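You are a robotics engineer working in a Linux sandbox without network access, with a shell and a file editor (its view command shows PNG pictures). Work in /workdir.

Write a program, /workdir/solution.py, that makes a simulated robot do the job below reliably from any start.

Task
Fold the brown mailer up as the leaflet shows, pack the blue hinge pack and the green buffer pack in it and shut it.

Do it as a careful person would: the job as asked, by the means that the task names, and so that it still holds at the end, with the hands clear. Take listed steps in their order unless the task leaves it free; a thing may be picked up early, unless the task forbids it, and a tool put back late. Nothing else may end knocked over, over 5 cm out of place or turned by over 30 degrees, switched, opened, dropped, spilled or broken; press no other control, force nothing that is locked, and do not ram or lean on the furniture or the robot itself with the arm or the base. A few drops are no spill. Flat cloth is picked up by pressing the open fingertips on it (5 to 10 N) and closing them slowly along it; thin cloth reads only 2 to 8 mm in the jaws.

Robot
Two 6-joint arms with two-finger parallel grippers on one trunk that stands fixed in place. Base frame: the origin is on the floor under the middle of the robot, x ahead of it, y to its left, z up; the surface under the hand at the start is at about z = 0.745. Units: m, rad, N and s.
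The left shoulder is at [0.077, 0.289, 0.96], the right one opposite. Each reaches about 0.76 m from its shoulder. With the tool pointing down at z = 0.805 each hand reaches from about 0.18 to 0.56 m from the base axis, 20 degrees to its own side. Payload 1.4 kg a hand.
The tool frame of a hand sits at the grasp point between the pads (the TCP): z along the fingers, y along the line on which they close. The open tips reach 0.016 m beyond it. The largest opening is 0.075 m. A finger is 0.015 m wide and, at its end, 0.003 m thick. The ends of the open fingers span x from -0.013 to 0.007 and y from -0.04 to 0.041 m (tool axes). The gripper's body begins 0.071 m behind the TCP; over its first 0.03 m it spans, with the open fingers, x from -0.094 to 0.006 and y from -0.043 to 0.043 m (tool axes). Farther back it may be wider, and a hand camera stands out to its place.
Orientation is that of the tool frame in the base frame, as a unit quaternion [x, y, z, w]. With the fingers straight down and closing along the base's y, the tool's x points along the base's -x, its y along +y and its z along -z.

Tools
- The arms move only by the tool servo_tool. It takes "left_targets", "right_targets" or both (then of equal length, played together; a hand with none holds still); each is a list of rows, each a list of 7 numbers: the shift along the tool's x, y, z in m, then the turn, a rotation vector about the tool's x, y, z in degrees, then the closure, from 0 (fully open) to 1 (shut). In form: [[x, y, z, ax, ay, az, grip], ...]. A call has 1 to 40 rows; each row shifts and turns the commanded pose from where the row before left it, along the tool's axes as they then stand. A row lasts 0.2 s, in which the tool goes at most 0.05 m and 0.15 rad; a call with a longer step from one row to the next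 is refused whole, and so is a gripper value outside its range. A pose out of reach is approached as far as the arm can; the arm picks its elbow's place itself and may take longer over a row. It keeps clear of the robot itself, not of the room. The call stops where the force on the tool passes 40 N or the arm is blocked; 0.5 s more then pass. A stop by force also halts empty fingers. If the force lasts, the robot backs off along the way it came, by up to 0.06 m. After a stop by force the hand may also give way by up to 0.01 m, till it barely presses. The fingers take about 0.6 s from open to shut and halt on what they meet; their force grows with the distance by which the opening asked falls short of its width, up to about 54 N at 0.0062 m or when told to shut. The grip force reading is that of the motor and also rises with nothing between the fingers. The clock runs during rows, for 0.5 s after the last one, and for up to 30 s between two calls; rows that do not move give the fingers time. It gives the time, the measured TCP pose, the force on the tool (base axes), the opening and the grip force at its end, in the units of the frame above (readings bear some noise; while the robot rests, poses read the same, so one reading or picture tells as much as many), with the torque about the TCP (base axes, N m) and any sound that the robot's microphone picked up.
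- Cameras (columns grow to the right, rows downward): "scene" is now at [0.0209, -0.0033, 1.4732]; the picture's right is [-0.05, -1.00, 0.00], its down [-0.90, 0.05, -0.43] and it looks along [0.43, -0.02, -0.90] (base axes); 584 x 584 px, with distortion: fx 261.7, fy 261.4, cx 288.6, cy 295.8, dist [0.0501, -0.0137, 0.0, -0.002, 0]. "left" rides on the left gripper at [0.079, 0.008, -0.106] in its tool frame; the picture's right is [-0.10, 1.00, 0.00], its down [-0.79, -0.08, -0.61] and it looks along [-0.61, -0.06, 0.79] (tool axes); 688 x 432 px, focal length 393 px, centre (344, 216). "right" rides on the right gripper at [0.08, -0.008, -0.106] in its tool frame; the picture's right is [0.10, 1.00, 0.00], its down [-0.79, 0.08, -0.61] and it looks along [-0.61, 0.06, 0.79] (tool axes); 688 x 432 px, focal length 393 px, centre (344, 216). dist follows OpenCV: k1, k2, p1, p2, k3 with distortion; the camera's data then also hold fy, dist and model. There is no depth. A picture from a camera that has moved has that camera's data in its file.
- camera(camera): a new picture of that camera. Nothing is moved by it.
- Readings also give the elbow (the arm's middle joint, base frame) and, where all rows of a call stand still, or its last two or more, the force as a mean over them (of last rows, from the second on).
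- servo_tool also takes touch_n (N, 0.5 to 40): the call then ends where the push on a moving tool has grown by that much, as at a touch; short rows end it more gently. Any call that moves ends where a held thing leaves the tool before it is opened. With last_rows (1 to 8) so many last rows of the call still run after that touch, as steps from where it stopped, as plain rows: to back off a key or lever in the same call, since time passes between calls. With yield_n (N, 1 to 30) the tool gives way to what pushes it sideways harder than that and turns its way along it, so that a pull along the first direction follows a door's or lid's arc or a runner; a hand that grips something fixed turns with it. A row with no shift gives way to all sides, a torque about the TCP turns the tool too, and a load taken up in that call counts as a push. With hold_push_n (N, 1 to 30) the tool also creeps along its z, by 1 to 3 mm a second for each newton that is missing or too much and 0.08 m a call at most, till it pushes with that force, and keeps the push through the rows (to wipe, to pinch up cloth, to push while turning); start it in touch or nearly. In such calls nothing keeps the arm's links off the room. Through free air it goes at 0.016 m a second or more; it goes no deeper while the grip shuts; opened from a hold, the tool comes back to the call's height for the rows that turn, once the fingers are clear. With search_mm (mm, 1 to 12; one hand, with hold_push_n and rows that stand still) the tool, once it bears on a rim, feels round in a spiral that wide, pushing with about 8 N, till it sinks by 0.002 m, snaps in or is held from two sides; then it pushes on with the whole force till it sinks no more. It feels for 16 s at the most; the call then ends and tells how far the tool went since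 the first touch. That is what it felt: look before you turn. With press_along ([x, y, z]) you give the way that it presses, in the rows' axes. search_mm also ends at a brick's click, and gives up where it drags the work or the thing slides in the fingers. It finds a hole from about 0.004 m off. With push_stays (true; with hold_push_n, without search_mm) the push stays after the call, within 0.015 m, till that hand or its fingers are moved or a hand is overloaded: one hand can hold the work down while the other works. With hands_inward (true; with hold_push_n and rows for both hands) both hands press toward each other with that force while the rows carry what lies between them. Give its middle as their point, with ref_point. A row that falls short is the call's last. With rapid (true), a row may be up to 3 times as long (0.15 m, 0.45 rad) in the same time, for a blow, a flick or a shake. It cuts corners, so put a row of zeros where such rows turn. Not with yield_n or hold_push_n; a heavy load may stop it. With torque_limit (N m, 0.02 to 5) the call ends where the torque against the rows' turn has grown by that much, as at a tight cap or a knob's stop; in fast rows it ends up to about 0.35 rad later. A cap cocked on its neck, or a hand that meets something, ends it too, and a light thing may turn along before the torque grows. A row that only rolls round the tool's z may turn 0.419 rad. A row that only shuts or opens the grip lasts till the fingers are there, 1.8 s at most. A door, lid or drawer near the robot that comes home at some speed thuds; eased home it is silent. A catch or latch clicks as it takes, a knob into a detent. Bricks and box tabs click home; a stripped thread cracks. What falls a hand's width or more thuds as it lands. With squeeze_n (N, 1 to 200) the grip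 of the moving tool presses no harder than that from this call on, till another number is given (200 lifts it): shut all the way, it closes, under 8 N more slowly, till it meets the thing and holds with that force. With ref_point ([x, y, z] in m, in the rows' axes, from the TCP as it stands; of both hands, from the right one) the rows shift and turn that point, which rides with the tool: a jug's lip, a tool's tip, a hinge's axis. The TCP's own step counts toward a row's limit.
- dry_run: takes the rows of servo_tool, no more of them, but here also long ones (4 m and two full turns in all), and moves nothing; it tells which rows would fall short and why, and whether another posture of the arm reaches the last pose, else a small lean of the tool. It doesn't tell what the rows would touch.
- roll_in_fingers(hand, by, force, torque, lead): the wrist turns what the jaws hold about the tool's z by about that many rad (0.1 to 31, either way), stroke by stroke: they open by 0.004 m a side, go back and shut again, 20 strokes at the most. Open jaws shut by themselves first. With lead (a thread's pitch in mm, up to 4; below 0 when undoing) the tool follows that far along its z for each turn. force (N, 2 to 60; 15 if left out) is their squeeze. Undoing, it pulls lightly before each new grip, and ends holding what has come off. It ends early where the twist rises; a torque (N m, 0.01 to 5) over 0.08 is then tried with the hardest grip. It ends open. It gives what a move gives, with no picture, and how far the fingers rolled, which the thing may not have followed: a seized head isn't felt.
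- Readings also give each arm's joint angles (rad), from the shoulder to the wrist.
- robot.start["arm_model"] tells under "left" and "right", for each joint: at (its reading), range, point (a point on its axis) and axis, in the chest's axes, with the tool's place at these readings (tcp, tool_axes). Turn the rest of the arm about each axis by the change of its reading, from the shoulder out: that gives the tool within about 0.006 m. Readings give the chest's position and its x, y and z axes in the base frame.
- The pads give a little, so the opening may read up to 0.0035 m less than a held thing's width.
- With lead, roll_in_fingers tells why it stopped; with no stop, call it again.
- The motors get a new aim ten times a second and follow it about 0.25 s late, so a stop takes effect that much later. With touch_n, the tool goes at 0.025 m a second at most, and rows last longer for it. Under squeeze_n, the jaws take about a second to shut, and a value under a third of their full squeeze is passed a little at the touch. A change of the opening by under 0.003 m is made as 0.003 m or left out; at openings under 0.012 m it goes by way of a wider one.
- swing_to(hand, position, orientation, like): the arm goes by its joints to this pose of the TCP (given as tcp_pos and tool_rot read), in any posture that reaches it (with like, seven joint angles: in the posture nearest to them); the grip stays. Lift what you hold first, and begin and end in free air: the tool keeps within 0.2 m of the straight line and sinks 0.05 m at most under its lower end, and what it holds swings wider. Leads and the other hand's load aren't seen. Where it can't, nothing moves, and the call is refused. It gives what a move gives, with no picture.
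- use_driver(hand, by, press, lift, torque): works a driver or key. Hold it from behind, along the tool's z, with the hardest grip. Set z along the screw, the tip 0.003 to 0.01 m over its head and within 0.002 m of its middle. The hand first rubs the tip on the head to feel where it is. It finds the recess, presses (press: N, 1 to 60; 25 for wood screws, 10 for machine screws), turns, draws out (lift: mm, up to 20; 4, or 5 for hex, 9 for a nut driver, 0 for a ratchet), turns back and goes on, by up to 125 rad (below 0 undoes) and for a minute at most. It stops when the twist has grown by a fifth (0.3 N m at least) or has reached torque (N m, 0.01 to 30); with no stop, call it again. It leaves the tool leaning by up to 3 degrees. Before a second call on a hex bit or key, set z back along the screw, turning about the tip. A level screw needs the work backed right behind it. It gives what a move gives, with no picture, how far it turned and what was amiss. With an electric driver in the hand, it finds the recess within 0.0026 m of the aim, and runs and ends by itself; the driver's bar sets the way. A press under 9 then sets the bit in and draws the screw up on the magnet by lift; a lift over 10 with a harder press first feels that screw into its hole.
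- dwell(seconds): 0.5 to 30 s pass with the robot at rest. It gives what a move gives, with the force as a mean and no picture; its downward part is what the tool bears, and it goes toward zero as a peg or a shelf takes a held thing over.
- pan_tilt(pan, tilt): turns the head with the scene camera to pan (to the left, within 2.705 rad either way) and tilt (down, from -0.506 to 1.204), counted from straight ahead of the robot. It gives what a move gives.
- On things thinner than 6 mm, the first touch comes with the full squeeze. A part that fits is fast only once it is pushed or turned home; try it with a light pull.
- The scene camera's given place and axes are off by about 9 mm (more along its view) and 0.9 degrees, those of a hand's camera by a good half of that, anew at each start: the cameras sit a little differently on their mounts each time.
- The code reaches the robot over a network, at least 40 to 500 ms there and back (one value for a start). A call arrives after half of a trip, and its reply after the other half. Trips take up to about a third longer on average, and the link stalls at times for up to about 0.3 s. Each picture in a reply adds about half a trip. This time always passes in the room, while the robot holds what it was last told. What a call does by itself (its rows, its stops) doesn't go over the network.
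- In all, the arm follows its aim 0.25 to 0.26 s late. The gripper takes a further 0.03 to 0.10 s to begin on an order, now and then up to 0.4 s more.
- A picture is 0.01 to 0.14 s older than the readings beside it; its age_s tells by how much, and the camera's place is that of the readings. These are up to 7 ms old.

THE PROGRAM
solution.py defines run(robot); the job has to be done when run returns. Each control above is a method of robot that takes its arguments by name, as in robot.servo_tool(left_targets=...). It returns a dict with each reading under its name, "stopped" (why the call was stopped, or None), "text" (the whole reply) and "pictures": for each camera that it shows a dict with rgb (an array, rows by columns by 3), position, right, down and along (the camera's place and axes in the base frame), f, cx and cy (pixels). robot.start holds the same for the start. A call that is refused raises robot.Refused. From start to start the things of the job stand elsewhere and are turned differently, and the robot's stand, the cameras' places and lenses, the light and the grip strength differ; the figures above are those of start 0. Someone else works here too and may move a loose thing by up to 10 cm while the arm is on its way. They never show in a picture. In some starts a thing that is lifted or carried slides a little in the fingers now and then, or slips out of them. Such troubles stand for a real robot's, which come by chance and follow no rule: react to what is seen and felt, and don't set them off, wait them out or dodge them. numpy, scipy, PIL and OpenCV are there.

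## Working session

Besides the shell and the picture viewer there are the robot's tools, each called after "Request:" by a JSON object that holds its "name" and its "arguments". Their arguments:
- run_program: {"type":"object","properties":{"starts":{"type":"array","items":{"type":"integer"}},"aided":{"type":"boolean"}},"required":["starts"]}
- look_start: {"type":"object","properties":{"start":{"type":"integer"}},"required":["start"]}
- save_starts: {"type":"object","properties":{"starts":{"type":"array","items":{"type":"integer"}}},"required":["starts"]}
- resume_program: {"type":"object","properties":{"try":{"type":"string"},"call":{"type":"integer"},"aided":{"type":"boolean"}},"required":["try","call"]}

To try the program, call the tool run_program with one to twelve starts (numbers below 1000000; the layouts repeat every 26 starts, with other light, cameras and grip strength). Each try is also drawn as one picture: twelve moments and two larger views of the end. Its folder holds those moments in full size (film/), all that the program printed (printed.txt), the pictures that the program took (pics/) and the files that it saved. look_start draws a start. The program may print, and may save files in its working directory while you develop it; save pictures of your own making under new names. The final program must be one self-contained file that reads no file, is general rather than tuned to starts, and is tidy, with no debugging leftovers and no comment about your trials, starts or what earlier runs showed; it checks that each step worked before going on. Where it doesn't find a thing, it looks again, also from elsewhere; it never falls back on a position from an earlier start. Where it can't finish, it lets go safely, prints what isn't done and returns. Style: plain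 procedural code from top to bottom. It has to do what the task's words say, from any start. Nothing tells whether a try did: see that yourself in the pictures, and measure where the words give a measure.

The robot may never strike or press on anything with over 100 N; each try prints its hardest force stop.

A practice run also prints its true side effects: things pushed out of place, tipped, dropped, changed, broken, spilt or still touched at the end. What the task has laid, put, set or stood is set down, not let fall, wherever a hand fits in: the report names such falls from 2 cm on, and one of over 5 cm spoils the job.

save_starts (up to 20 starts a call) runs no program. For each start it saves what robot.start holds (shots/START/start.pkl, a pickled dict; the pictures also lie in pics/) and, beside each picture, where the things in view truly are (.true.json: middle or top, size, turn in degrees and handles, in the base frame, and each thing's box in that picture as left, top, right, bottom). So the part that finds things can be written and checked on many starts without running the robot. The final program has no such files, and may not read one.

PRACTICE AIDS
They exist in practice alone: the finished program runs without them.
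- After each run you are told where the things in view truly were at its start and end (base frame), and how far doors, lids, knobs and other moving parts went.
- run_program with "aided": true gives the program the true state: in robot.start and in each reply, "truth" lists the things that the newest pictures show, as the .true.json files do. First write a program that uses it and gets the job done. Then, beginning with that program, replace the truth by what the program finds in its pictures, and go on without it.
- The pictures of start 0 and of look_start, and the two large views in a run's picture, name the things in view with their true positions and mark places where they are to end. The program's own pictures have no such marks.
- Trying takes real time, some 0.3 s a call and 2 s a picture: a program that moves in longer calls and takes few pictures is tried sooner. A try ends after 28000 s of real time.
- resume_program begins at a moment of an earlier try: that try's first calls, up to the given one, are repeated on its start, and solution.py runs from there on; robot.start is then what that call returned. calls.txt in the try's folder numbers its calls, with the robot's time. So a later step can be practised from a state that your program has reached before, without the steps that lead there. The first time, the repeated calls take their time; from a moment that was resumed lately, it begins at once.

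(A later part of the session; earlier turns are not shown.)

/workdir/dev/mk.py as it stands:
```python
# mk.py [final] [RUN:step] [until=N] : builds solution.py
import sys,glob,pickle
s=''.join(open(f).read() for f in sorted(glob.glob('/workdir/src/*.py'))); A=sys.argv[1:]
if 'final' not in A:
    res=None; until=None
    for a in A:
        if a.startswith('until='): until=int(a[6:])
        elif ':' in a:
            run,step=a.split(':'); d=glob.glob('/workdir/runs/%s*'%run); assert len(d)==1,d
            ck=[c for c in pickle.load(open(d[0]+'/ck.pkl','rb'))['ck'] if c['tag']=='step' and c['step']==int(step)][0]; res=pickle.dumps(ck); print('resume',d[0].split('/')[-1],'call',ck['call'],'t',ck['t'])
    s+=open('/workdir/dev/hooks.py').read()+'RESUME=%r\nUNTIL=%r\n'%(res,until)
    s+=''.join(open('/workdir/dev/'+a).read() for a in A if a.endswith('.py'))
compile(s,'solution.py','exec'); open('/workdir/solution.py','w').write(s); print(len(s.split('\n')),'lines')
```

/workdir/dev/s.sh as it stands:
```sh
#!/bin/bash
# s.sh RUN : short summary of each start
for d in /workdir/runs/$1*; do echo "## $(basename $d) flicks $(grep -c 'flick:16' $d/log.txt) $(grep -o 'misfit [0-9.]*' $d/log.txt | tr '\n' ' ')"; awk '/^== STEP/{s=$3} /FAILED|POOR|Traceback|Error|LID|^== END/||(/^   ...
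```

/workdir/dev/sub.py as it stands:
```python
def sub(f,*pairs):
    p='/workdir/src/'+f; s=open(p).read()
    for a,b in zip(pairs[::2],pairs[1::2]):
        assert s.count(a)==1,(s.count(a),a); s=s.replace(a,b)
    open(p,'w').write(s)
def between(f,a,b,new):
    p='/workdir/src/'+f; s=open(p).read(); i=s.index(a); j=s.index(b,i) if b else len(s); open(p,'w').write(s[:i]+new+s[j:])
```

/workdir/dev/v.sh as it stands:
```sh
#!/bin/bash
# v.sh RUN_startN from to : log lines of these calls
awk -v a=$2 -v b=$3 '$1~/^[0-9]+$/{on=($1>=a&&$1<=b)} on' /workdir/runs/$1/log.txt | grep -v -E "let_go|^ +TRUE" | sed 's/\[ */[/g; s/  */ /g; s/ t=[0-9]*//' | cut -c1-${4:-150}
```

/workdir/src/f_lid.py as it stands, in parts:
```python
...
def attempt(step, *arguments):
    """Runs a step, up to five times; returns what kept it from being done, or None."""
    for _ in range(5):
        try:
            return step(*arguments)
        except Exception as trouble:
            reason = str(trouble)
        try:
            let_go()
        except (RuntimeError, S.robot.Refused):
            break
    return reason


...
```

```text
       [0.8, 0.8, 0.8, ..., 1.1, 1.1, 1.1],
       [0.8, 0.8, 0.8, ..., 1.1, 1.1, 1.1],
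       ...,
       [0.6, 0.6, 0.6, ..., 0.8, 0.8, 0.8],
       [0.6, 0.6, 0.6, ..., 0.8, 0.8, 0.8],
       [0.6, 0.6, 0.6, ..., 0.8, 0.8, 0.8]], shape=(584, 584), dtype=float32), warm=array([[0.1, 0.1, 0.1, ..., 0.5, 0.5, 0.5],
       [0.1, 0.1, 0.1, ..., 0.5, 0.5, 0.5],
       [0.1, 0.1, 0.1, ..., 0.5, 0.5, 0.5],
       ...,
       [0.1, 0.1, 0.1, ..., 0.1, 0.1, 0.1],
       [0.1, 0.1, 0.1, ..., 0.1, 0.1, 0.1],
       [0.1, 0.1, 0.1, ..., 0.1, 0.1, 0.1]], shape=(584, 584), dtype=float32), position=array([  31.1,   -7.2, 1456.2]), axes=array([[-0. , -0.9,  0.5],
       [-1. ,  0. , -0. ],
       [-0. , -0.5, -0.9]]), lens=array([[236.9,   0. , 288.6],
       [  0. , 236.6, 295.8],
       [  0. ,   0. ,   1. ]]), distortion=array([ 0.1, -0. ,  0. , -0. ,  0. ]), clutter=array([[False, False, False, ...,  True,  True,  True],
       [False, False, False, ...,  True,  True,  True],
       [False, False, False, ...,  True,  True,  True],
       ...,
       [False, False, False, ..., False, False, False],
       [False, False, False, ..., False, False, False],
       [False, False, False, ..., False, False, False]], shape=(584, 584))): centring the tray, packing the blue hinge pack, packing the green buffer pack, folding the tuck flap, folding in the left wing, folding in the right wing, tipping the lid, shutting the lid

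start 94: the program ran to its end; ended at 714 s after 278 calls; force stops 0; side effects: none; picture: runs/081_start94/film.png
truly, at the start (base frame, m): brown mailer middle [0.375, 0.075, 0.746], turned -90.0 degrees; blue hinge pack middle [0.38, 0.419, 0.755], turned -84.0 degrees; brown mailer inside top [0.379, 0.075, 0.748], turned -90.0 degrees; green buffer pack middle [0.415, -0.283, 0.754], turned -57.0 degrees; brown mailer left wall top middle [0.375, 0.255, 0.746], turned to 0.0 degrees (shut 90.0, open 0.0); brown mailer left outer wall middle [0.375, 0.217, 0.746], turned to 0.0 degrees (shut 90.0, open 0.0); brown mailer right wall top middle [0.375, -0.105, 0.746], turned to 0.0 degrees (shut 90.0, open 0.0); brown mailer left inner wall middle [0.375, 0.292, 0.746], turned to 0.0 degrees (shut 90.0, open 0.0); brown mailer right inner wall middle [0.375, -0.142, 0.746], turned to 0.0 degrees (shut 90.0, open 0.0); brown mailer right front ear middle [0.276, -0.06, 0.746], turned to -0.0 degrees (shut 90.0, open 0.0); brown mailer right outer wall middle [0.375, -0.067, 0.746], turned to 0.0 degrees (shut 90.0, open 0.0); brown mailer left front ear middle [0.276, 0.21, 0.746], turned to -0.0 degrees (shut 90.0, open 0.0); brown mailer left back ear middle [0.474, 0.21, 0.746], turned to 0.0 degrees (shut 90.0, open 0.0); brown mailer right back ear middle [0.474, -0.06, 0.746], turned to 0.0 degrees (shut 90.0, open 0.0); brown mailer front wall middle [0.275, 0.075, 0.746], turned to 0.0 degrees (shut 90.0, open 0.0); brown mailer back wall middle [0.476, 0.075, 0.746], turned to -0.0 degrees (shut 90.0, open 0.0)
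truly, at the end (base frame, m): brown mailer middle [0.415, 0.012, 0.746], turned -88.0 degrees; blue hinge pack middle [0.379, 0.413, 0.755], turned -80.0 degrees; brown mailer inside top [0.419, 0.012, 0.748], turned -88.0 degrees; green buffer pack middle [0.415, -0.283, 0.754], turned -57.0 degrees; brown mailer right lid wing middle [0.488, -0.108, 0.881], turned to -1.4 degrees (shut 90.0, open 0.0); brown mailer right wall top middle [0.418, -0.093, 0.815], turned to 89.2 degrees (shut 90.0, open 0.0); brown mailer left lid wing middle [0.48, 0.137, 0.881], turned to 0.0 degrees (shut 90.0, open 0.0); brown mailer left wall top middle [0.412, 0.117, 0.815], turned to 89.5 degrees (shut 90.0, open 0.0); brown mailer left front ear middle [0.375, 0.116, 0.78], turned to 89.6 degrees (shut 90.0, open 0.0); brown mailer right outer wall middle [0.419, -0.096, 0.781], turned to 89.6 degrees (shut 90.0, open 0.0); brown mailer left outer wall middle [0.412, 0.121, 0.781], turned to 89.6 degrees (shut 90.0, open 0.0); brown mailer right inner wall middle [0.418, -0.089, 0.781], turned to 90.2 degrees (shut 90.0, open 0.0); brown mailer left inner wall middle [0.412, 0.113, 0.781], turned to 89.9 degrees (shut 90.0, open 0.0); brown mailer right back ear middle [0.455, -0.092, 0.78], turned to 89.6 degrees (shut 90.0, open 0.0); brown mailer left back ear middle [0.449, 0.118, 0.78], turned to 89.6 degrees (shut 90.0, open 0.0); brown mailer front wall middle [0.348, 0.01, 0.78], turned to 89.2 degrees (shut 90.0, open 0.0)
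truly, parts that move: brown mailer left wall top turns from 90 (shut) to 0 (open) degrees: 0 at the start, 0 to 95 on the way, 89.5 at the end; brown mailer left outer wall turns from 90 (shut) to 0 (open) degrees: 0 at the start, 0 to 90.4 on the way, 89.6 at the end; brown mailer right wall top turns from 90 (shut) to 0 (open) degrees: 0 at the start, -0.2 to 91.8 on the way, 89.2 at the end; brown mailer left inner wall turns from 90 (shut) to 0 (open) degrees: 0 at the start, 0 to 109.2 on the way, 89.9 at the end; brown mailer right inner wall turns from 90 (shut) to 0 (open) degrees: 0 at the start, 0 to 108.7 on the way, 90.2 at the end; brown mailer right front ear turns from 90 (shut) to 0 (open) degrees: -0 at the start, -3.9 to 123.6 on the way, 89.6 at the end; brown mailer right outer wall turns from 90 (shut) to 0 (open) degrees: 0 at the start, 0 to 95.1 on the way, 89.6 at the end; brown mailer left front ear turns from 90 (shut) to 0 (open) degrees: -0 at the start, -3.9 to 153.7 on the way, 89.6 at the end
      [0.7, 0.7, 0.6],
        ...,
        [0.9, 0.8, 0.6],
        [0.8, 0.7, 0.5],
        [0.7, 0.6, 0.5]],

       [[0.7, 0.7, 0.7],
        [0.7, 0.7, 0.6],
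        [0.6, 0.6, 0.6],
        ...,
        [0.9, 0.8, 0.6],
        [0.8, 0.7, 0.5],
        [0.7, 0.6, 0.5]],

       [[0.6, 0.6, 0.6],
        [0.6, 0.6, 0.6],
        [0.6, 0.7, 0.7],
        ...,
        [0.8, 0.7, 0.5],
        [0.7, 0.6, 0.5],
        [0.7, 0.6, 0.5]],

       ...,

       [[0.7, 0.7, 0.6],
        [0.7, 0.7, 0.6],
        [0.7, 0.7, 0.6],
        ...,
        [1. , 0.9, 0.9],
        [1. , 0.9, 0.9],
        [1. , 0.9, 0.9]],

       [[0.7, 0.7, 0.6],
        [0.7, 0.7, 0.6],
        [0.7, 0.7, 0.6],
        ...,
        [1. , 0.9, 0.9],
        [1. , 0.9, 0.9],
        [1. , 0.9, 0.9]],

       [[0.7, 0.7, 0.6],
        [0.7, 0.7, 0.6],
        [0.7, 0.7, 0.6],
        ...,
        [1. , 0.9, 0.9],
        [1. , 0.9, 0.9],
        [1. , 0.9, 0.9]]], shape=(584, 584, 3), dtype=float32), light=array([[0.8, 0.7, 0.6, ..., 0.8, 0.7, 0.6],
       [0.7, 0.7, 0.6, ..., 0.7, 0.7, 0.6],
       [0.6, 0.6, 0.7, ..., 0.7, 0.6, 0.6],
       ...,
       [0.6, 0.6, 0.6, ..., 0.9, 0.9, 0.9],
       [0.6, 0.6, 0.6, ..., 0.9, 0.9, 0.9],
       [0.6, 0.6, 0.6, ..., 0.9, 0.9, 0.9]], shape=(584, 584), dtype=float32), warm=array([[ 0.1,  0.1,  0. , ...,  0.3,  0.2,  0.2],
       [ 0.1,  0. , -0. , ...,  0.3,  0.2,  0.2],
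       [-0. , -0. , -0. , ...,  0.3,  0.2,  0.2],
       ...,
       [ 0.1,  0.1,  0.1, ...,  0.1,  0.1,  0.1],
       [ 0.1,  0.1,  0.1, ...,  0.1,  0.1,  0.1],
       [ 0.1,  0.1,  0.1, ...,  0.1,  0.1,  0.1]], shape=(584, 584), dtype=float32), position=array([  26.1,   19.3, 1469.3]), axes=array([[ 0.1, -0.9,  0.5],
       [-1. , -0.1,  0. ],
       [ 0. , -0.5, -0.9]]), lens=array([[270.9,   0. , 288.6],
       [  0. , 270.6, 295.8],
       [  0. ,   0. ,   1. ]]), distortion=array([ 0.1, -0. ,  0. , -0. ,  0. ]), clutter=array([[False, False, False, ...,  True,  True,  True],
       [False, False, False, ...,  True,  True,  True],
       [False, False, False, ...,  True,  True,  True],
       ...,
       [False, False, False, ..., False, False, False],
       [False, False, False, ..., False, False, False],
       [False, False, False, ..., False, False, False]], shape=(584, 584))): centring the tray, packing the blue hinge pack, packing the green buffer pack, folding the tuck flap, folding in the left wing, folding in the right wing, tipping the lid, shutting the lid

start 96: the program ran to its end; ended at 752 s after 283 calls; force stops 0; side effects: none; picture: runs/081_start96/film.png
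truly, at the start (base frame, m): brown mailer middle [0.375, 0.075, 0.746], turned -90.0 degrees; blue hinge pack middle [0.37, 0.433, 0.755], turned -120.0 degrees; brown mailer inside top [0.379, 0.075, 0.748], turned -90.0 degrees; green buffer pack middle [0.399, -0.286, 0.754], turned -96.0 degrees; brown mailer left wall top middle [0.375, 0.255, 0.746], turned to 0.0 degrees (shut 90.0, open 0.0); brown mailer left inner wall middle [0.375, 0.292, 0.746], turned to 0.0 degrees (shut 90.0, open 0.0); brown mailer right front ear middle [0.276, -0.06, 0.746], turned to -0.0 degrees (shut 90.0, open 0.0); brown mailer right wall top middle [0.375, -0.105, 0.746], turned to 0.0 degrees (shut 90.0, open 0.0); brown mailer left outer wall middle [0.375, 0.217, 0.746], turned to 0.0 degrees (shut 90.0, open 0.0); brown mailer right outer wall middle [0.375, -0.067, 0.746], turned to 0.0 degrees (shut 90.0, open 0.0); brown mailer right inner wall middle [0.375, -0.142, 0.746], turned to 0.0 degrees (shut 90.0, open 0.0); brown mailer left front ear middle [0.276, 0.21, 0.746], turned to -0.0 degrees (shut 90.0, open 0.0); brown mailer left back ear middle [0.474, 0.21, 0.746], turned to 0.0 degrees (shut 90.0, open 0.0); brown mailer right back ear middle [0.474, -0.06, 0.746], turned to 0.0 degrees (shut 90.0, open 0.0); brown mailer front wall middle [0.275, 0.075, 0.746], turned to 0.0 degrees (shut 90.0, open 0.0); brown mailer back wall middle [0.476, 0.075, 0.746], turned to -0.0 degrees (shut 90.0, open 0.0)
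truly, at the end (base frame, m): brown mailer middle [0.403, -0.014, 0.746], turned -91.0 degrees; blue hinge pack middle [0.37, 0.432, 0.755], turned -120.0 degrees; brown mailer inside top [0.407, -0.014, 0.748], turned -91.0 degrees; green buffer pack middle [0.399, -0.286, 0.754], turned -96.0 degrees; brown mailer right wall top middle [0.401, -0.119, 0.815], turned to 86.5 degrees (shut 90.0, open 0.0); brown mailer right lid wing middle [0.47, -0.137, 0.881], turned to -1.4 degrees (shut 90.0, open 0.0); brown mailer left lid wing middle [0.474, 0.108, 0.881], turned to 0.0 degrees (shut 90.0, open 0.0); brown mailer left wall top middle [0.404, 0.091, 0.815], turned to 90.1 degrees (shut 90.0, open 0.0); brown mailer left front ear middle [0.368, 0.092, 0.78], turned to 89.6 degrees (shut 90.0, open 0.0); brown mailer right outer wall middle [0.401, -0.122, 0.781], turned to 89.6 degrees (shut 90.0, open 0.0); brown mailer right inner wall middle [0.401, -0.115, 0.781], turned to 92.9 degrees (shut 90.0, open 0.0); brown mailer left outer wall middle [0.404, 0.095, 0.781], turned to 89.6 degrees (shut 90.0, open 0.0); brown mailer left inner wall middle [0.404, 0.088, 0.781], turned to 89.3 degrees (shut 90.0, open 0.0); brown mailer right back ear middle [0.438, -0.119, 0.78], turned to 89.6 degrees (shut 90.0, open 0.0); brown mailer left back ear middle [0.441, 0.091, 0.78], turned to 89.6 degrees (shut 90.0, open 0.0); brown mailer front wall middle [0.336, -0.013, 0.78], turned to 89.2 degrees (shut 90.0, open 0.0)
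truly, parts that move: brown mailer left wall top turns from 90 (shut) to 0 (open) degrees: 0 at the start, 0 to 93.7 on the way, 90.1 at the end; brown mailer left inner wall turns from 90 (shut) to 0 (open) degrees: 0 at the start, 0 to 109.1 on the way, 89.3 at the end; brown mailer right front ear turns from 90 (shut) to 0 (open) degrees: -0 at the start, -3.2 to 123.2 on the way, 89.6 at the end; brown mailer right wall top turns from 90 (shut) to 0 (open) degrees: 0 at the start, -0.2 to 89.4 on the way, 86.5 at the end; brown mailer left outer wall turns from 90 (shut) to 0 (open) degrees: 0 at the start, 0 to 90.4 on the way, 89.6 at the end; brown mailer right outer wall turns from 90 (shut) to 0 (open) degrees: 0 at the start, -0.1 to 94.6 on the way, 89.6 at the end; brown mailer right inner wall turns from 90 (shut) to 0 (open) degrees: 0 at the start, 0 to 112.6 on the way, 92.9 at the end; brown mailer left front ear turns from 90 (shut) to 0 (open) degrees: -0 at the start, -3.2 to 153.1 on the way, 89.6 at the end
      [0.8, 0.8, 0.7],
        ...,
        [1.4, 1.4, 1.4],
        [1.4, 1.4, 1.4],
        [1.4, 1.4, 1.4]],

       [[0.5, 0.6, 0.7],
        [0.6, 0.6, 0.7],
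        [0.7, 0.7, 0.7],
        ...,
        [1.4, 1.4, 1.4],
        [1.4, 1.4, 1.4],
        [1.4, 1.4, 1.4]],

       [[0.5, 0.6, 0.7],
        [0.5, 0.6, 0.7],
        [0.6, 0.6, 0.6],
        ...,
        [1.4, 1.3, 1.3],
        [1.4, 1.4, 1.3],
        [1.4, 1.4, 1.3]],

       ...,

       [[0.8, 0.6, 0.4],
        [0.8, 0.6, 0.4],
        [0.8, 0.6, 0.4],
        ...,
        [0.9, 0.8, 0.8],
        [0.9, 0.8, 0.8],
        [0.9, 0.8, 0.8]],

       [[0.8, 0.6, 0.4],
        [0.8, 0.6, 0.4],
        [0.8, 0.6, 0.4],
        ...,
        [0.9, 0.8, 0.8],
        [0.9, 0.8, 0.8],
        [0.9, 0.8, 0.8]],

       [[0.8, 0.6, 0.4],
        [0.8, 0.6, 0.4],
        [0.8, 0.6, 0.4],
        ...,
        [0.9, 0.8, 0.8],
        [0.9, 0.8, 0.8],
        [0.9, 0.8, 0.8]]], shape=(584, 584, 3), dtype=float32), light=array([[0.6, 0.7, 0.8, ..., 1.4, 1.4, 1.4],
       [0.6, 0.6, 0.7, ..., 1.4, 1.4, 1.4],
       [0.6, 0.6, 0.6, ..., 1.3, 1.4, 1.4],
       ...,
       [0.6, 0.6, 0.6, ..., 0.8, 0.8, 0.8],
       [0.6, 0.6, 0.6, ..., 0.8, 0.8, 0.8],
       [0.6, 0.6, 0.6, ..., 0.8, 0.8, 0.8]], shape=(584, 584), dtype=float32), warm=array([[-0.2, -0.1,  0. , ...,  0.1,  0. ,  0. ],
       [-0.2, -0.1,  0. , ...,  0.1,  0.1,  0.1],
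       [-0.2, -0.1,  0. , ...,  0.1,  0.1,  0.1],
       ...,
       [ 0.4,  0.4,  0.4, ...,  0.1,  0.1,  0.1],
       [ 0.4,  0.4,  0.4, ...,  0.1,  0.1,  0.1],
       [ 0.4,  0.4,  0.4, ...,  0.1,  0.1,  0.1]], shape=(584, 584), dtype=float32), position=array([  29.8,   19.2, 1461.8]), axes=array([[ 0.2, -0.9,  0.5],
       [-1. , -0.2,  0.1],
       [ 0. , -0.5, -0.9]]), lens=array([[227.5,   0. , 288.6],
       [  0. , 227.3, 295.8],
       [  0. ,   0. ,   1. ]]), distortion=array([ 0.1, -0. ,  0. , -0. ,  0. ]), clutter=array([[False, False,  True, ..., False, False, False],
       [False, False,  True, ..., False, False, False],
       [False, False,  True, ..., False, False, False],
       ...,
       [ True,  True,  True, ..., False, False, False],
       [ True,  True,  True, ..., False, False, False],
       [ True,  True,  True, ..., False, False, False]], shape=(584, 584))): centring the tray, packing the blue hinge pack, packing the green buffer pack, folding the tuck flap, folding in the left wing, folding in the right wing, tipping the lid, shutting the lid

start 97: the program ran to its end; ended at 761 s after 278 calls; force stops 0; side effects: none; picture: runs/081_start97/film.png
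truly, at the start (base frame, m): brown mailer middle [0.325, 0.025, 0.746], turned -90.0 degrees; blue hinge pack middle [0.331, 0.387, 0.755], turned 91.0 degrees; brown mailer inside top [0.329, 0.025, 0.748], turned -90.0 degrees; green buffer pack middle [0.36, -0.304, 0.754], turned -89.0 degrees; brown mailer right outer wall middle [0.325, -0.117, 0.746], turned to 0.0 degrees (shut 90.0, open 0.0); brown mailer left outer wall middle [0.325, 0.167, 0.746], turned to 0.0 degrees (shut 90.0, open 0.0); brown mailer right wall top middle [0.325, -0.155, 0.746], turned to 0.0 degrees (shut 90.0, open 0.0); brown mailer left wall top middle [0.325, 0.205, 0.746], turned to 0.0 degrees (shut 90.0, open 0.0); brown mailer right inner wall middle [0.325, -0.192, 0.746], turned to 0.0 degrees (shut 90.0, open 0.0); brown mailer left front ear middle [0.226, 0.16, 0.746], turned to -0.0 degrees (shut 90.0, open 0.0); brown mailer right front ear middle [0.226, -0.11, 0.746], turned to -0.0 degrees (shut 90.0, open 0.0); brown mailer left inner wall middle [0.325, 0.242, 0.746], turned to 0.0 degrees (shut 90.0, open 0.0); brown mailer left back ear middle [0.424, 0.16, 0.746], turned to 0.0 degrees (shut 90.0, open 0.0); brown mailer right back ear middle [0.424, -0.11, 0.746], turned to 0.0 degrees (shut 90.0, open 0.0); brown mailer front wall middle [0.225, 0.025, 0.746], turned to 0.0 degrees (shut 90.0, open 0.0); brown mailer back wall middle [0.426, 0.025, 0.746], turned to -0.0 degrees (shut 90.0, open 0.0)
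truly, at the end (base frame, m): brown mailer middle [0.421, -0.008, 0.746], turned -91.0 degrees; blue hinge pack middle [0.331, 0.387, 0.755], turned 91.0 degrees; brown mailer inside top [0.425, -0.008, 0.748], turned -91.0 degrees; green buffer pack middle [0.362, -0.302, 0.754], turned -90.0 degrees; brown mailer left lid wing middle [0.49, 0.114, 0.881], turned to 0.0 degrees (shut 90.0, open 0.0); brown mailer right lid wing middle [0.488, -0.132, 0.881], turned to 0.0 degrees (shut 90.0, open 0.0); brown mailer right wall top middle [0.42, -0.113, 0.815], turned to 87.7 degrees (shut 90.0, open 0.0); brown mailer left wall top middle [0.422, 0.097, 0.814], turned to 90.8 degrees (shut 90.0, open 0.0); brown mailer right outer wall middle [0.42, -0.117, 0.781], turned to 89.6 degrees (shut 90.0, open 0.0); brown mailer left outer wall middle [0.422, 0.1, 0.781], turned to 89.6 degrees (shut 90.0, open 0.0); brown mailer right inner wall middle [0.42, -0.11, 0.781], turned to 91.7 degrees (shut 90.0, open 0.0); brown mailer left inner wall middle [0.422, 0.093, 0.781], turned to 88.5 degrees (shut 90.0, open 0.0); brown mailer left back ear middle [0.459, 0.097, 0.78], turned to 89.6 degrees (shut 90.0, open 0.0); brown mailer right back ear middle [0.457, -0.114, 0.78], turned to 89.6 degrees (shut 90.0, open 0.0); brown mailer front wall middle [0.354, -0.008, 0.78], turned to 89.2 degrees (shut 90.0, open 0.0); brown mailer tuck flap middle [0.49, -0.009, 0.975], turned to -0.0 degrees (shut 90.0, open 0.0)
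truly, parts that move: brown mailer right outer wall turns from 90 (shut) to 0 (open) degrees: 0 at the start, 0 to 94.6 on the way, 89.6 at the end; brown mailer left outer wall turns from 90 (shut) to 0 (open) degrees: 0 at the start, 0 to 90.4 on the way, 89.6 at the end; brown mailer right wall top turns from 90 (shut) to 0 (open) degrees: 0 at the start, -0.2 to 90.6 on the way, 87.7 at the end; brown mailer left wall top turns from 90 (shut) to 0 (open) degrees: 0 at the start, 0 to 97.2 on the way, 90.8 at the end; brown mailer right inner wall turns from 90 (shut) to 0 (open) degrees: 0 at the start, 0 to 113 on the way, 91.7 at the end; brown mailer left front ear turns from 90 (shut) to 0 (open) degrees: -0 at the start, -2.9 to 155.7 on the way, 89.6 at the end; brown mailer right front ear turns from 90 (shut) to 0 (open) degrees: -0 at the start, -2.9 to 124.6 on the way, 89.6 at the end; brown mailer left inner wall turns from 90 (shut) to 0 (open) degrees: 0 at the start, 0 to 109.4 on the way, 88.5 at the end
9, 0.8],
        [0.9, 0.9, 0.8],
        [0.9, 0.9, 0.8],
        ...,
        [1.5, 1.6, 1.5],
        [1.5, 1.6, 1.5],
        [1.5, 1.6, 1.5]],

       [[0.9, 0.9, 0.8],
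        [0.9, 0.9, 0.8],
        [0.9, 0.9, 0.8],
        ...,
        [1.5, 1.6, 1.5],
        [1.5, 1.6, 1.5],
        [1.5, 1.6, 1.5]],

       [[0.9, 0.9, 0.8],
        [0.9, 0.9, 0.8],
        [0.9, 0.9, 0.8],
        ...,
        [1.5, 1.6, 1.5],
        [1.5, 1.6, 1.5],
        [1.5, 1.6, 1.5]],

       ...,

       [[0.6, 0.6, 0.5],
        [0.6, 0.6, 0.5],
        [0.6, 0.6, 0.5],
        ...,
        [0.9, 0.9, 0.8],
        [0.9, 0.9, 0.8],
        [0.9, 0.9, 0.9]],

       [[0.6, 0.6, 0.5],
        [0.6, 0.6, 0.5],
        [0.6, 0.6, 0.5],
        ...,
        [0.9, 0.9, 0.8],
        [0.9, 0.9, 0.8],
        [0.9, 0.9, 0.9]],

       [[0.6, 0.6, 0.5],
        [0.6, 0.6, 0.5],
        [0.6, 0.6, 0.5],
        ...,
        [0.9, 0.9, 0.8],
        [0.9, 0.9, 0.8],
        [0.9, 0.9, 0.9]]], shape=(584, 584, 3), dtype=float32), light=array([[0.9, 0.9, 0.9, ..., 1.5, 1.5, 1.5],
       [0.9, 0.9, 0.9, ..., 1.5, 1.5, 1.5],
       [0.9, 0.9, 0.9, ..., 1.5, 1.5, 1.5],
       ...,
       [0.6, 0.6, 0.6, ..., 0.9, 0.9, 0.9],
       [0.6, 0.6, 0.6, ..., 0.9, 0.9, 0.9],
       [0.6, 0.6, 0.6, ..., 0.9, 0.9, 0.9]], shape=(584, 584), dtype=float32), warm=array([[0.2, 0.2, 0.2, ..., 0. , 0. , 0. ],
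       [0.2, 0.2, 0.2, ..., 0. , 0. , 0. ],
       [0.2, 0.2, 0.2, ..., 0. , 0. , 0. ],
       ...,
       [0.1, 0.1, 0.1, ..., 0.1, 0.1, 0.1],
       [0.1, 0.1, 0.1, ..., 0.1, 0.1, 0.1],
       [0.1, 0.1, 0.1, ..., 0.1, 0.1, 0.1]], shape=(584, 584), dtype=float32), position=array([  17.5,    8. , 1469.6]), axes=array([[ 0.1, -0.9,  0.4],
       [-1. , -0.1,  0. ],
       [ 0. , -0.4, -0.9]]), lens=array([[284.1,   0. , 288.6],
       [  0. , 283.8, 295.8],
       [  0. ,   0. ,   1. ]]), distortion=array([ 0.1, -0. ,  0. , -0. ,  0. ]), clutter=array([[ True,  True,  True, ..., False, False, False],
       [ True,  True,  True, ..., False, False, False],
       [ True,  True,  True, ..., False, False, False],
       ...,
       [False, False, False, ..., False, False, False],
       [False, False, False, ..., False, False, False],
       [False, False, False, ..., False, False, False]], shape=(584, 584))): centring the tray, packing the blue hinge pack, packing the green buffer pack, folding the tuck flap, folding in the left wing, folding in the right wing, tipping the lid, shutting the lid
```

```bash
cd /workdir; python3 - <<'EOF'
import sys; sys.path.insert(0,'dev')
from sub import *
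sub('f_lid.py',"            return step(*arguments)\n","            step(*arguments)\n            return None\n")
EOF
dev/s.sh 081; for d in runs/081*; do echo -n "$(basename $d): "; grep -E "SURVEY (draw_in|raise_end_walls:2|centre)" $d/log.txt | awk '{printf "%s(%s,%s,%.1f) ", substr($3,1,1),$5,$6,$7}'; echo; done
```

```text
## 081_start102 flicks 5 misfit 1.20 
  [5]   ! 219 stopped in row 20 (right hand): the held thing left the tool; the commanded pose is now the measured one []
  [7] == END t=773 box [ 0 -2  0] 0 B=89 F=89 lI=89 lO=90 lT=91 lbe=90 lfe=90 rI=90 rO=90 rT=89 rW=-1 rbe=90 rfe=90
## 081_start79 flicks 4 misfit 1.14 
  [7] == END t=839 box [-1  1  0] 0 B=89 F=89 lI=93 lO=90 lT=86 lbe=90 lfe=90 rI=90 rO=90 rT=90 rbe=90 rfe=90
## 081_start86 flicks 3 misfit 0.94 
  [7] == END t=796 box [0 1 0] 0 B=89 F=89 lI=93 lO=90 lT=86 lbe=90 lfe=90 rI=90 rO=90 rT=90 rbe=90 rfe=90
## 081_start88 flicks 3 misfit 1.10 
  [7] == END t=733 box [0 0 0] 0 B=89 F=89 lI=93 lO=90 lT=86 lW=-1 lbe=90 lfe=90 rI=89 rO=90 rT=91 rbe=90 rfe=90
## 081_start89 flicks 4 misfit 1.15 
  [7] == END t=754 box [-1  0  0] -0 B=89 F=89 lI=89 lO=90 lT=90 lbe=90 lfe=90 rI=91 rO=90 rT=88 rbe=90 rfe=90
## 081_start91 flicks 4 misfit 1.22 
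  [5]   ! 205 stopped in row 20 (right hand): the held thing left the tool; the commanded pose is now the measured one []
  [5]   ! 209 stopped in row 3 (right hand): the held thing left the tool; the commanded pose is now the measured one []
  [7] == END t=817 box [-1 -2  0] -0 B=89 F=89 lI=90 lO=90 lT=90 lbe=90 lfe=90 rI=92 rO=90 rT=88 rW=-1 rbe=90 rfe=90
## 081_start93 flicks 4 misfit 1.19 
  [7] == END t=912 box [1 0 0] -0 B=89 F=89 lI=92 lO=90 lT=88 lbe=90 lfe=90 rI=89 rO=90 rT=90 rbe=90 rfe=90
## 081_start94 flicks 3 misfit 1.00 
  [7] == END t=713 box [-1 -1  0] 0 B=89 F=89 lI=90 lO=90 lT=90 lbe=90 lfe=90 rI=90 rO=90 rT=89 rW=-1 rbe=90 rfe=90
## 081_start95 flicks 3 misfit 1.10 
  [7] == END t=833 box [0 0 0] 0 B=89 F=89 lI=90 lO=90 lT=89 lbe=90 lfe=90 rI=91 rO=90 rT=88 rbe=90 rfe=90
## 081_start96 flicks 4 misfit 1.20 
  [7] == END t=752 box [ 0 -1  0] -0 B=89 F=89 lI=89 lO=90 lT=90 lbe=90 lfe=90 rI=93 rO=90 rT=86 rW=-1 rbe=90 rfe=90
## 081_start97 flicks 3 misfit 1.04 
  [7] == END t=760 box [1 0 0] -0 B=89 F=89 lI=88 lO=90 lT=91 lbe=90 lfe=90 rI=92 rO=90 rT=88 rbe=90 rfe=90
## 081_start98 flicks 3 misfit 1.04 
  [7] == END t=830 box [0 0 0] -0 B=89 F=89 lI=92 lO=90 lT=88 lbe=90 lfe=90 rI=89 rO=90 rT=90 rbe=90 rfe=90
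081_start102: r(377,140,3.4) d(336,121,1.0) d(313,108,-0.4) d(302,102,-1.0) c(401,109,1.4) c(415,-1,0.1) 
081_start79: r(423,-5,3.5) d(306,-10,2.6) c(387,-4,-1.6) c(420,-1,-0.6) 
081_start86: r(385,-36,-1.6) d(307,-35,-1.4) c(401,-43,-0.5) c(418,1,0.2) 
081_start88: r(375,-39,-2.2) d(307,-40,-0.7) c(402,-51,0.0) c(415,2,-0.4) 
081_start89: r(373,21,-0.8) d(309,22,-0.8) c(392,26,1.2) c(420,0,0.4) 
081_start91: r(442,112,-2.4) d(304,116,-3.7) d(304,106,-3.5) c(399,102,1.7) c(414,-1,0.7) 
081_start93: r(377,-23,0.5) d(335,-24,0.6) d(307,-25,0.7) c(385,-29,-0.9) c(419,-0,-0.4) 
081_start94: r(380,64,-1.7) d(305,67,-1.7) c(399,68,1.9) c(419,1,0.1) 
081_start95: r(431,13,-1.3) d(307,14,-0.9) c(403,20,0.8) c(420,-1,0.6) 
081_start96: r(382,86,1.7) d(305,85,1.4) c(399,98,0.9) c(413,-2,0.9) 
081_start97: r(321,31,1.3) d(304,33,-0.0) c(396,40,1.7) c(417,-0,0.8) 
081_start98: r(435,-24,0.4) d(302,-23,-0.3) c(402,-34,-0.5) c(416,1,-0.4) 
```

```bash
cd /workdir; python3 dev/mk.py 077_start65:9 until=11
```

```text
resume 077_start65 call 327 t 900.2
1701 lines
```

Request:
{"name": "resume_program", "arguments": {"try": "077_start65", "call": 327, "aided": true}}

```text
start 65: the program ran to its end; ended at 1057 s after 66 calls; force stops 0; side effects: none; picture: runs/082_start65/film.png
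truly, at the start (base frame, m): brown mailer middle [0.425, 0.125, 0.746], turned -90.0 degrees; blue hinge pack middle [0.457, 0.447, 0.755], turned -93.0 degrees; brown mailer inside top [0.429, 0.125, 0.748], turned -90.0 degrees; green buffer pack middle [0.494, -0.211, 0.754], turned -84.0 degrees; brown mailer right inner wall middle [0.425, -0.092, 0.746], turned to 0.0 degrees (shut 90.0, open 0.0); brown mailer left inner wall middle [0.425, 0.342, 0.746], turned to 0.0 degrees (shut 90.0, open 0.0); brown mailer left front ear middle [0.326, 0.26, 0.746], turned to -0.0 degrees (shut 90.0, open 0.0); brown mailer left wall top middle [0.425, 0.305, 0.746], turned to 0.0 degrees (shut 90.0, open 0.0); brown mailer right wall top middle [0.425, -0.055, 0.746], turned to 0.0 degrees (shut 90.0, open 0.0); brown mailer left outer wall middle [0.425, 0.267, 0.746], turned to 0.0 degrees (shut 90.0, open 0.0); brown mailer right front ear middle [0.326, -0.01, 0.746], turned to -0.0 degrees (shut 90.0, open 0.0)
truly, at the end (base frame, m): brown mailer middle [0.402, 0.012, 0.746], turned -87.0 degrees; blue hinge pack middle [0.405, 0.05, 0.758], turned -87.0 degrees; brown mailer inside top [0.406, 0.012, 0.748], turned -87.0 degrees; green buffer pack middle [0.411, -0.023, 0.757], turned -87.0 degrees; brown mailer right lid wing middle [0.473, -0.107, 0.881], turned to 0.0 degrees (shut 90.0, open 0.0); brown mailer left lid wing middle [0.461, 0.138, 0.881], turned to 0.0 degrees (shut 90.0, open 0.0); brown mailer right wall top middle [0.407, -0.093, 0.815], turned to 86.2 degrees (shut 90.0, open 0.0); brown mailer left wall top middle [0.397, 0.117, 0.815], turned to 89.6 degrees (shut 90.0, open 0.0); brown mailer left front ear middle [0.36, 0.115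, 0.78], turned to 89.6 degrees (shut 90.0, open 0.0); brown mailer right outer wall middle [0.408, -0.096, 0.781], turned to 89.6 degrees (shut 90.0, open 0.0); brown mailer left outer wall middle [0.397, 0.121, 0.781], turned to 89.6 degrees (shut 90.0, open 0.0); brown mailer right inner wall middle [0.407, -0.089, 0.781], turned to 93.2 degrees (shut 90.0, open 0.0); brown mailer left inner wall middle [0.397, 0.113, 0.781], turned to 89.8 degrees (shut 90.0, open 0.0); brown mailer right back ear middle [0.443, -0.091, 0.779], turned to 89.6 degrees (shut 90.0, open 0.0); brown mailer left back ear middle [0.433, 0.119, 0.779], turned to 89.6 degrees (shut 90.0, open 0.0); brown mailer tuck flap middle [0.436, 0.014, 0.951], turned to 76.8 degrees (shut 90.0, open 0.0)
truly, parts that move: brown mailer right inner wall turns from 90 (shut) to 0 (open) degrees: 0 at the start, 0 to 112.5 on the way, 93.2 at the end; brown mailer left inner wall turns from 90 (shut) to 0 (open) degrees: 0 at the start, 0 to 107 on the way, 89.8 at the end; brown mailer left front ear turns from 90 (shut) to 0 (open) degrees: -0 at the start, -4.3 to 153.8 on the way, 89.6 at the end; brown mailer left wall top turns from 90 (shut) to 0 (open) degrees: 0 at the start, 0 to 92.7 on the way, 89.6 at the end; brown mailer right wall top turns from 90 (shut) to 0 (open) degrees: 0 at the start, -0.2 to 89.8 on the way, 86.2 at the end; brown mailer left outer wall turns from 90 (shut) to 0 (open) degrees: 0 at the start, 0 to 90.4 on the way, 89.6 at the end; brown mailer right front ear turns from 90 (shut) to 0 (open) degrees: -0 at the start, -4.3 to 122.9 on the way, 89.6 at the end; brown mailer left back ear turns from 90 (shut) to 0 (open) degrees: 0 at the start, -0.9 to 155.5 on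 the way, 89.6 at the end
```

```bash
cd /workdir; dev/v.sh 082_start65 327 400 130 | grep -E "PACK|drag_pack:(1[0-9]|[0-9]) .*(TILT|SHORT)|drag_pack:(10|15|17)|PLACED|FAILED|!|SURVEY search"; python3 dev/mk.py
```

```text
329 PACK green buffer pack scene [502. -224. 5.] true (array([499.7, -224.2, 752.4]), 4, 0)
330 r drag_pack:10 [82 226 74] e [-1 1 -1] 0 F [-2 0 0] op 0 | box [0 -1 0] -0 
339 r drag_pack:15 [-31 300 9] e [-21 0 -13] 5 F [1 1 0] op 0 | box [0 -1 0] -0 
340 r drag_pack:17 [-12 300 7] e [-22 0 -15] 5 F [-2 0 0] op 0 | box [0 -1 0] -0 
344 PACK green buffer pack scene None true (array([579.4, -179.2, 752.4]), 6, 0)
345 r drag_pack:10 [155 185 76] e [0 -1 1] 0 F [-2 0 0] op 0 | box [0 -1 0] -0 
353 r drag_pack:15 [-15 299 19] e [-5 -1 -3] 1 F [2 0 0] op 0 | box [0 -1 0] -0 
354 r drag_pack:17 [-15 299 18] e [-10 -1 -4] 2 F [-4 1 4] op 0 | box [0 -1 0] -0 
358 PACK green buffer pack scene [411.7 -289.6 5.3] true (array([410.1, -291.9, 752.4]), 5, 0)
360 PACK green buffer pack right [408.6 -298.2 5.6] true (array([410.1, -291.9, 752.4]), 5, 0)
 PLACED [6.4 -36.5 11. ] 0.7716955849070357 0
1701 lines
```

Request:
{"name": "run_program", "arguments": {"starts": [104,105,106,107,108,99,101,103,112,114,115,119], "aided": true}}

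```text
start 104: the program ran to its end; ended at 1124 s after 427 calls; force stops 0; side effects: none; picture: runs/083_start104/film.png
truly, at the start (base frame, m): brown mailer middle [0.325, -0.025, 0.746], turned -90.0 degrees; blue hinge pack middle [0.34, 0.326, 0.755], turned 123.0 degrees; brown mailer inside top [0.329, -0.025, 0.748], turned -90.0 degrees; green buffer pack middle [0.307, -0.35, 0.754], turned -103.0 degrees; brown mailer left wall top middle [0.325, 0.155, 0.746], turned to 0.0 degrees (shut 90.0, open 0.0); brown mailer left outer wall middle [0.325, 0.117, 0.746], turned to 0.0 degrees (shut 90.0, open 0.0); brown mailer left inner wall middle [0.325, 0.192, 0.746], turned to 0.0 degrees (shut 90.0, open 0.0); brown mailer left front ear middle [0.226, 0.11, 0.746], turned to -0.0 degrees (shut 90.0, open 0.0); brown mailer right outer wall middle [0.325, -0.167, 0.746], turned to 0.0 degrees (shut 90.0, open 0.0); brown mailer right wall top middle [0.325, -0.205, 0.746], turned to 0.0 degrees (shut 90.0, open 0.0); brown mailer left back ear middle [0.424, 0.11, 0.746], turned to 0.0 degrees (shut 90.0, open 0.0); brown mailer right front ear middle [0.226, -0.16, 0.746], turned to -0.0 degrees (shut 90.0, open 0.0); brown mailer right inner wall middle [0.325, -0.242, 0.746], turned to 0.0 degrees (shut 90.0, open 0.0); brown mailer right back ear middle [0.424, -0.16, 0.746], turned to 0.0 degrees (shut 90.0, open 0.0); brown mailer front wall middle [0.225, -0.025, 0.746], turned to 0.0 degrees (shut 90.0, open 0.0); brown mailer back wall middle [0.426, -0.025, 0.746], turned to -0.0 degrees (shut 90.0, open 0.0)
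truly, at the end (base frame, m): brown mailer left wall top middle [0.415, 0.113, 0.815], turned to 87.8 degrees (shut 90.0, open 0.0); brown mailer right wall top middle [0.415, -0.098, 0.814], turned to 90.4 degrees (shut 90.0, open 0.0); brown mailer left outer wall middle [0.415, 0.116, 0.781], turned to 89.6 degrees (shut 90.0, open 0.0); brown mailer left inner wall middle [0.415, 0.109, 0.781], turned to 91.6 degrees (shut 90.0, open 0.0); brown mailer left lid wing middle [0.415, 0.104, 0.787], turned to 91.3 degrees (shut 90.0, open 0.0); brown mailer right outer wall middle [0.415, -0.101, 0.781], turned to 89.6 degrees (shut 90.0, open 0.0); brown mailer right inner wall middle [0.415, -0.094, 0.781], turned to 89.0 degrees (shut 90.0, open 0.0); brown mailer right lid wing middle [0.415, -0.088, 0.787], turned to 94.3 degrees (shut 90.0, open 0.0); brown mailer front wall middle [0.348, 0.007, 0.78], turned to 89.2 degrees (shut 90.0, open 0.0); brown mailer lid middle [0.415, 0.007, 0.812], turned to 90.9 degrees (shut 90.0, open 0.0)
truly, parts that move: brown mailer left wall top turns from 90 (shut) to 0 (open) degrees: 0 at the start, -0.2 to 90.3 on the way, 87.8 at the end; brown mailer left outer wall turns from 90 (shut) to 0 (open) degrees: 0 at the start, -0.1 to 95 on the way, 89.6 at the end; brown mailer left inner wall turns from 90 (shut) to 0 (open) degrees: 0 at the start, 0 to 109.5 on the way, 91.6 at the end; brown mailer left front ear turns from 90 (shut) to 0 (open) degrees: -0 at the start, -2.8 to 124.6 on the way, 89.6 at the end; brown mailer right outer wall turns from 90 (shut) to 0 (open) degrees: 0 at the start, 0 to 90.4 on the way, 89.6 at the end; brown mailer right wall top turns from 90 (shut) to 0 (open) degrees: 0 at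 the start, 0 to 96.8 on the way, 90.4 at the end; brown mailer left back ear turns from 90 (shut) to 0 (open) degrees: 0 at the start, -14.1 to 129.3 on the way, 89.6 at the end; brown mailer right front ear turns from 90 (shut) to 0 (open) degrees: -0 at the start, -2.8 to 155.5 on the way, 89.6 at the end

start 105: the program ran to its end; ended at 1174 s after 454 calls; force stops 0; side effects: none; picture: runs/083_start105/film.png
truly, at the start (base frame, m): brown mailer middle [0.425, -0.025, 0.746], turned -90.0 degrees; blue hinge pack middle [0.486, 0.331, 0.755], turned 13.0 degrees; brown mailer inside top [0.429, -0.025, 0.748], turned -90.0 degrees; green buffer pack middle [0.475, -0.371, 0.754], turned -74.0 degrees; brown mailer left front ear middle [0.326, 0.11, 0.746], turned to -0.0 degrees (shut 90.0, open 0.0); brown mailer left wall top middle [0.425, 0.155, 0.746], turned to 0.0 degrees (shut 90.0, open 0.0); brown mailer left outer wall middle [0.425, 0.117, 0.746], turned to 0.0 degrees (shut 90.0, open 0.0); brown mailer left inner wall middle [0.425, 0.192, 0.746], turned to 0.0 degrees (shut 90.0, open 0.0); brown mailer right front ear middle [0.326, -0.16, 0.746], turned to -0.0 degrees (shut 90.0, open 0.0); brown mailer front wall middle [0.325, -0.025, 0.746], turned to 0.0 degrees (shut 90.0, open 0.0); brown mailer right outer wall middle [0.425, -0.167, 0.746], turned to 0.0 degrees (shut 90.0, open 0.0); brown mailer right wall top middle [0.425, -0.205, 0.746], turned to 0.0 degrees (shut 90.0, open 0.0); brown mailer right inner wall middle [0.425, -0.242, 0.746], turned to 0.0 degrees (shut 90.0, open 0.0); brown mailer left back ear middle [0.524, 0.11, 0.746], turned to 0.0 degrees (shut 90.0, open 0.0); brown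 mailer right back ear middle [0.524, -0.16, 0.746], turned to 0.0 degrees (shut 90.0, open 0.0); brown mailer back wall middle [0.526, -0.025, 0.746], turned to -0.0 degrees (shut 90.0, open 0.0)
truly, at the end (base frame, m): brown mailer left wall top middle [0.426, 0.096, 0.815], turned to 87.4 degrees (shut 90.0, open 0.0); brown mailer left outer wall middle [0.426, 0.1, 0.781], turned to 89.6 degrees (shut 90.0, open 0.0); brown mailer left inner wall middle [0.426, 0.093, 0.781], turned to 92.0 degrees (shut 90.0, open 0.0); brown mailer left lid wing middle [0.426, 0.087, 0.787], turned to 92.7 degrees (shut 90.0, open 0.0); brown mailer right wall top middle [0.428, -0.114, 0.815], turned to 89.2 degrees (shut 90.0, open 0.0); brown mailer right outer wall middle [0.428, -0.117, 0.781], turned to 89.6 degrees (shut 90.0, open 0.0); brown mailer right inner wall middle [0.428, -0.11, 0.781], turned to 90.2 degrees (shut 90.0, open 0.0); brown mailer right lid wing middle [0.428, -0.106, 0.787], turned to 89.1 degrees (shut 90.0, open 0.0); brown mailer front wall middle [0.36, -0.009, 0.78], turned to 89.3 degrees (shut 90.0, open 0.0); brown mailer lid middle [0.427, -0.009, 0.812], turned to 90.9 degrees (shut 90.0, open 0.0)
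truly, parts that move: brown mailer left front ear turns from 90 (shut) to 0 (open) degrees: -0 at the start, -3.3 to 123.8 on the way, 89.6 at the end; brown mailer left wall top turns from 90 (shut) to 0 (open) degrees: 0 at the start, -0.2 to 90.2 on the way, 87.4 at the end; brown mailer left outer wall turns from 90 (shut) to 0 (open) degrees: 0 at the start, -0.1 to 95.1 on the way, 89.6 at the end; brown mailer left inner wall turns from 90 (shut) to 0 (open) degrees: 0 at the start, 0 to 109.6 on the way, 92 at the end; brown mailer right front ear turns from 90 (shut) to 0 (open) degrees: -0 at the start, -3.3 to 152.5 on the way, 89.6 at the end; brown mailer front wall turns from 90 (shut) to 0 (open) degrees: 0 at the start, -0.1 to 137 on the way, 89.3 at the end; brown mailer right outer wall turns from 90 (shut) to 0 (open) degrees: 0 at the start, 0 to 90.4 on the way, 89.6 at the end; brown mailer right wall top turns from 90 (shut) to 0 (open) degrees: 0 at the start, 0 to 94.6 on the way, 89.2 at the end

start 106: the program ran to its end; ended at 1184 s after 443 calls; force stops 0; side effects: none; picture: runs/083_start106/film.png
truly, at the start (base frame, m): brown mailer middle [0.375, -0.025, 0.746], turned -90.0 degrees; blue hinge pack middle [0.44, 0.312, 0.755], turned 83.0 degrees; brown mailer inside top [0.379, -0.025, 0.748], turned -90.0 degrees; green buffer pack middle [0.389, -0.379, 0.754], turned -79.0 degrees; brown mailer right front ear middle [0.276, -0.16, 0.746], turned to -0.0 degrees (shut 90.0, open 0.0); brown mailer right outer wall middle [0.375, -0.167, 0.746], turned to 0.0 degrees (shut 90.0, open 0.0); brown mailer right wall top middle [0.375, -0.205, 0.746], turned to 0.0 degrees (shut 90.0, open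 0.0); brown mailer left front ear middle [0.276, 0.11, 0.746], turned to -0.0 degrees (shut 90.0, open 0.0); brown mailer right inner wall middle [0.375, -0.242, 0.746], turned to 0.0 degrees (shut 90.0, open 0.0); brown mailer front wall middle [0.275, -0.025, 0.746], turned to 0.0 degrees (shut 90.0, open 0.0); brown mailer left outer wall middle [0.375, 0.117, 0.746], turned to 0.0 degrees (shut 90.0, open 0.0); brown mailer left wall top middle [0.375, 0.155, 0.746], turned to 0.0 degrees (shut 90.0, open 0.0); brown mailer left inner wall middle [0.375, 0.192, 0.746], turned to 0.0 degrees (shut 90.0, open 0.0); brown mailer right back ear middle [0.474, -0.16, 0.746], turned to 0.0 degrees (shut 90.0, open 0.0); brown mailer left back ear middle [0.474, 0.11, 0.746], turned to 0.0 degrees (shut 90.0, open 0.0); brown mailer back wall middle [0.476, -0.025, 0.746], turned to -0.0 degrees (shut 90.0, open 0.0)
truly, at the end (base frame, m): brown mailer left wall top middle [0.413, 0.101, 0.815], turned to 88.2 degrees (shut 90.0, open 0.0); brown mailer right wall top middle [0.409, -0.109, 0.815], turned to 88.4 degrees (shut 90.0, open 0.0); brown mailer left outer wall middle [0.413, 0.104, 0.781], turned to 89.6 degrees (shut 90.0, open 0.0); brown mailer right outer wall middle [0.409, -0.113, 0.781], turned to 89.6 degrees (shut 90.0, open 0.0); brown mailer left inner wall middle [0.413, 0.097, 0.781], turned to 91.2 degrees (shut 90.0, open 0.0); brown mailer right inner wall middle [0.41, -0.106, 0.781], turned to 91.0 degrees (shut 90.0, open 0.0); brown mailer left lid wing middle [0.413, 0.091, 0.787], turned to 93.1 degrees (shut 90.0, open 0.0); brown mailer right lid wing middle [0.41, -0.1, 0.787], turned to 93.0 degrees (shut 90.0, open 0.0); brown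 mailer front wall middle [0.344, -0.003, 0.78], turned to 89.2 degrees (shut 90.0, open 0.0); brown mailer lid middle [0.412, -0.004, 0.812], turned to 90.9 degrees (shut 90.0, open 0.0)
truly, parts that move: brown mailer right front ear turns from 90 (shut) to 0 (open) degrees: -0 at the start, -3.2 to 154.7 on the way, 89.6 at the end; brown mailer right outer wall turns from 90 (shut) to 0 (open) degrees: 0 at the start, -0.1 to 90.4 on the way, 89.6 at the end; brown mailer right wall top turns from 90 (shut) to 0 (open) degrees: 0 at the start, 0 to 97.4 on the way, 88.4 at the end; brown mailer left front ear turns from 90 (shut) to 0 (open) degrees: -0 at the start, -3.1 to 122.9 on the way, 89.6 at the end; brown mailer right inner wall turns from 90 (shut) to 0 (open) degrees: 0 at the start, 0 to 111.1 on the way, 91 at the end; brown mailer front wall turns from 90 (shut) to 0 (open) degrees: 0 at the start, 0 to 136.8 on the way, 89.2 at the end; brown mailer left outer wall turns from 90 (shut) to 0 (open) degrees: 0 at the start, 0 to 95.2 on the way, 89.6 at the end; brown mailer left wall top turns from 90 (shut) to 0 (open) degrees: 0 at the start, -0.3 to 91.5 on the way, 88.2 at the end

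start 107: the program ran to its end; ended at 1165 s after 420 calls; force stops 0; side effects: none; picture: runs/083_start107/film.png
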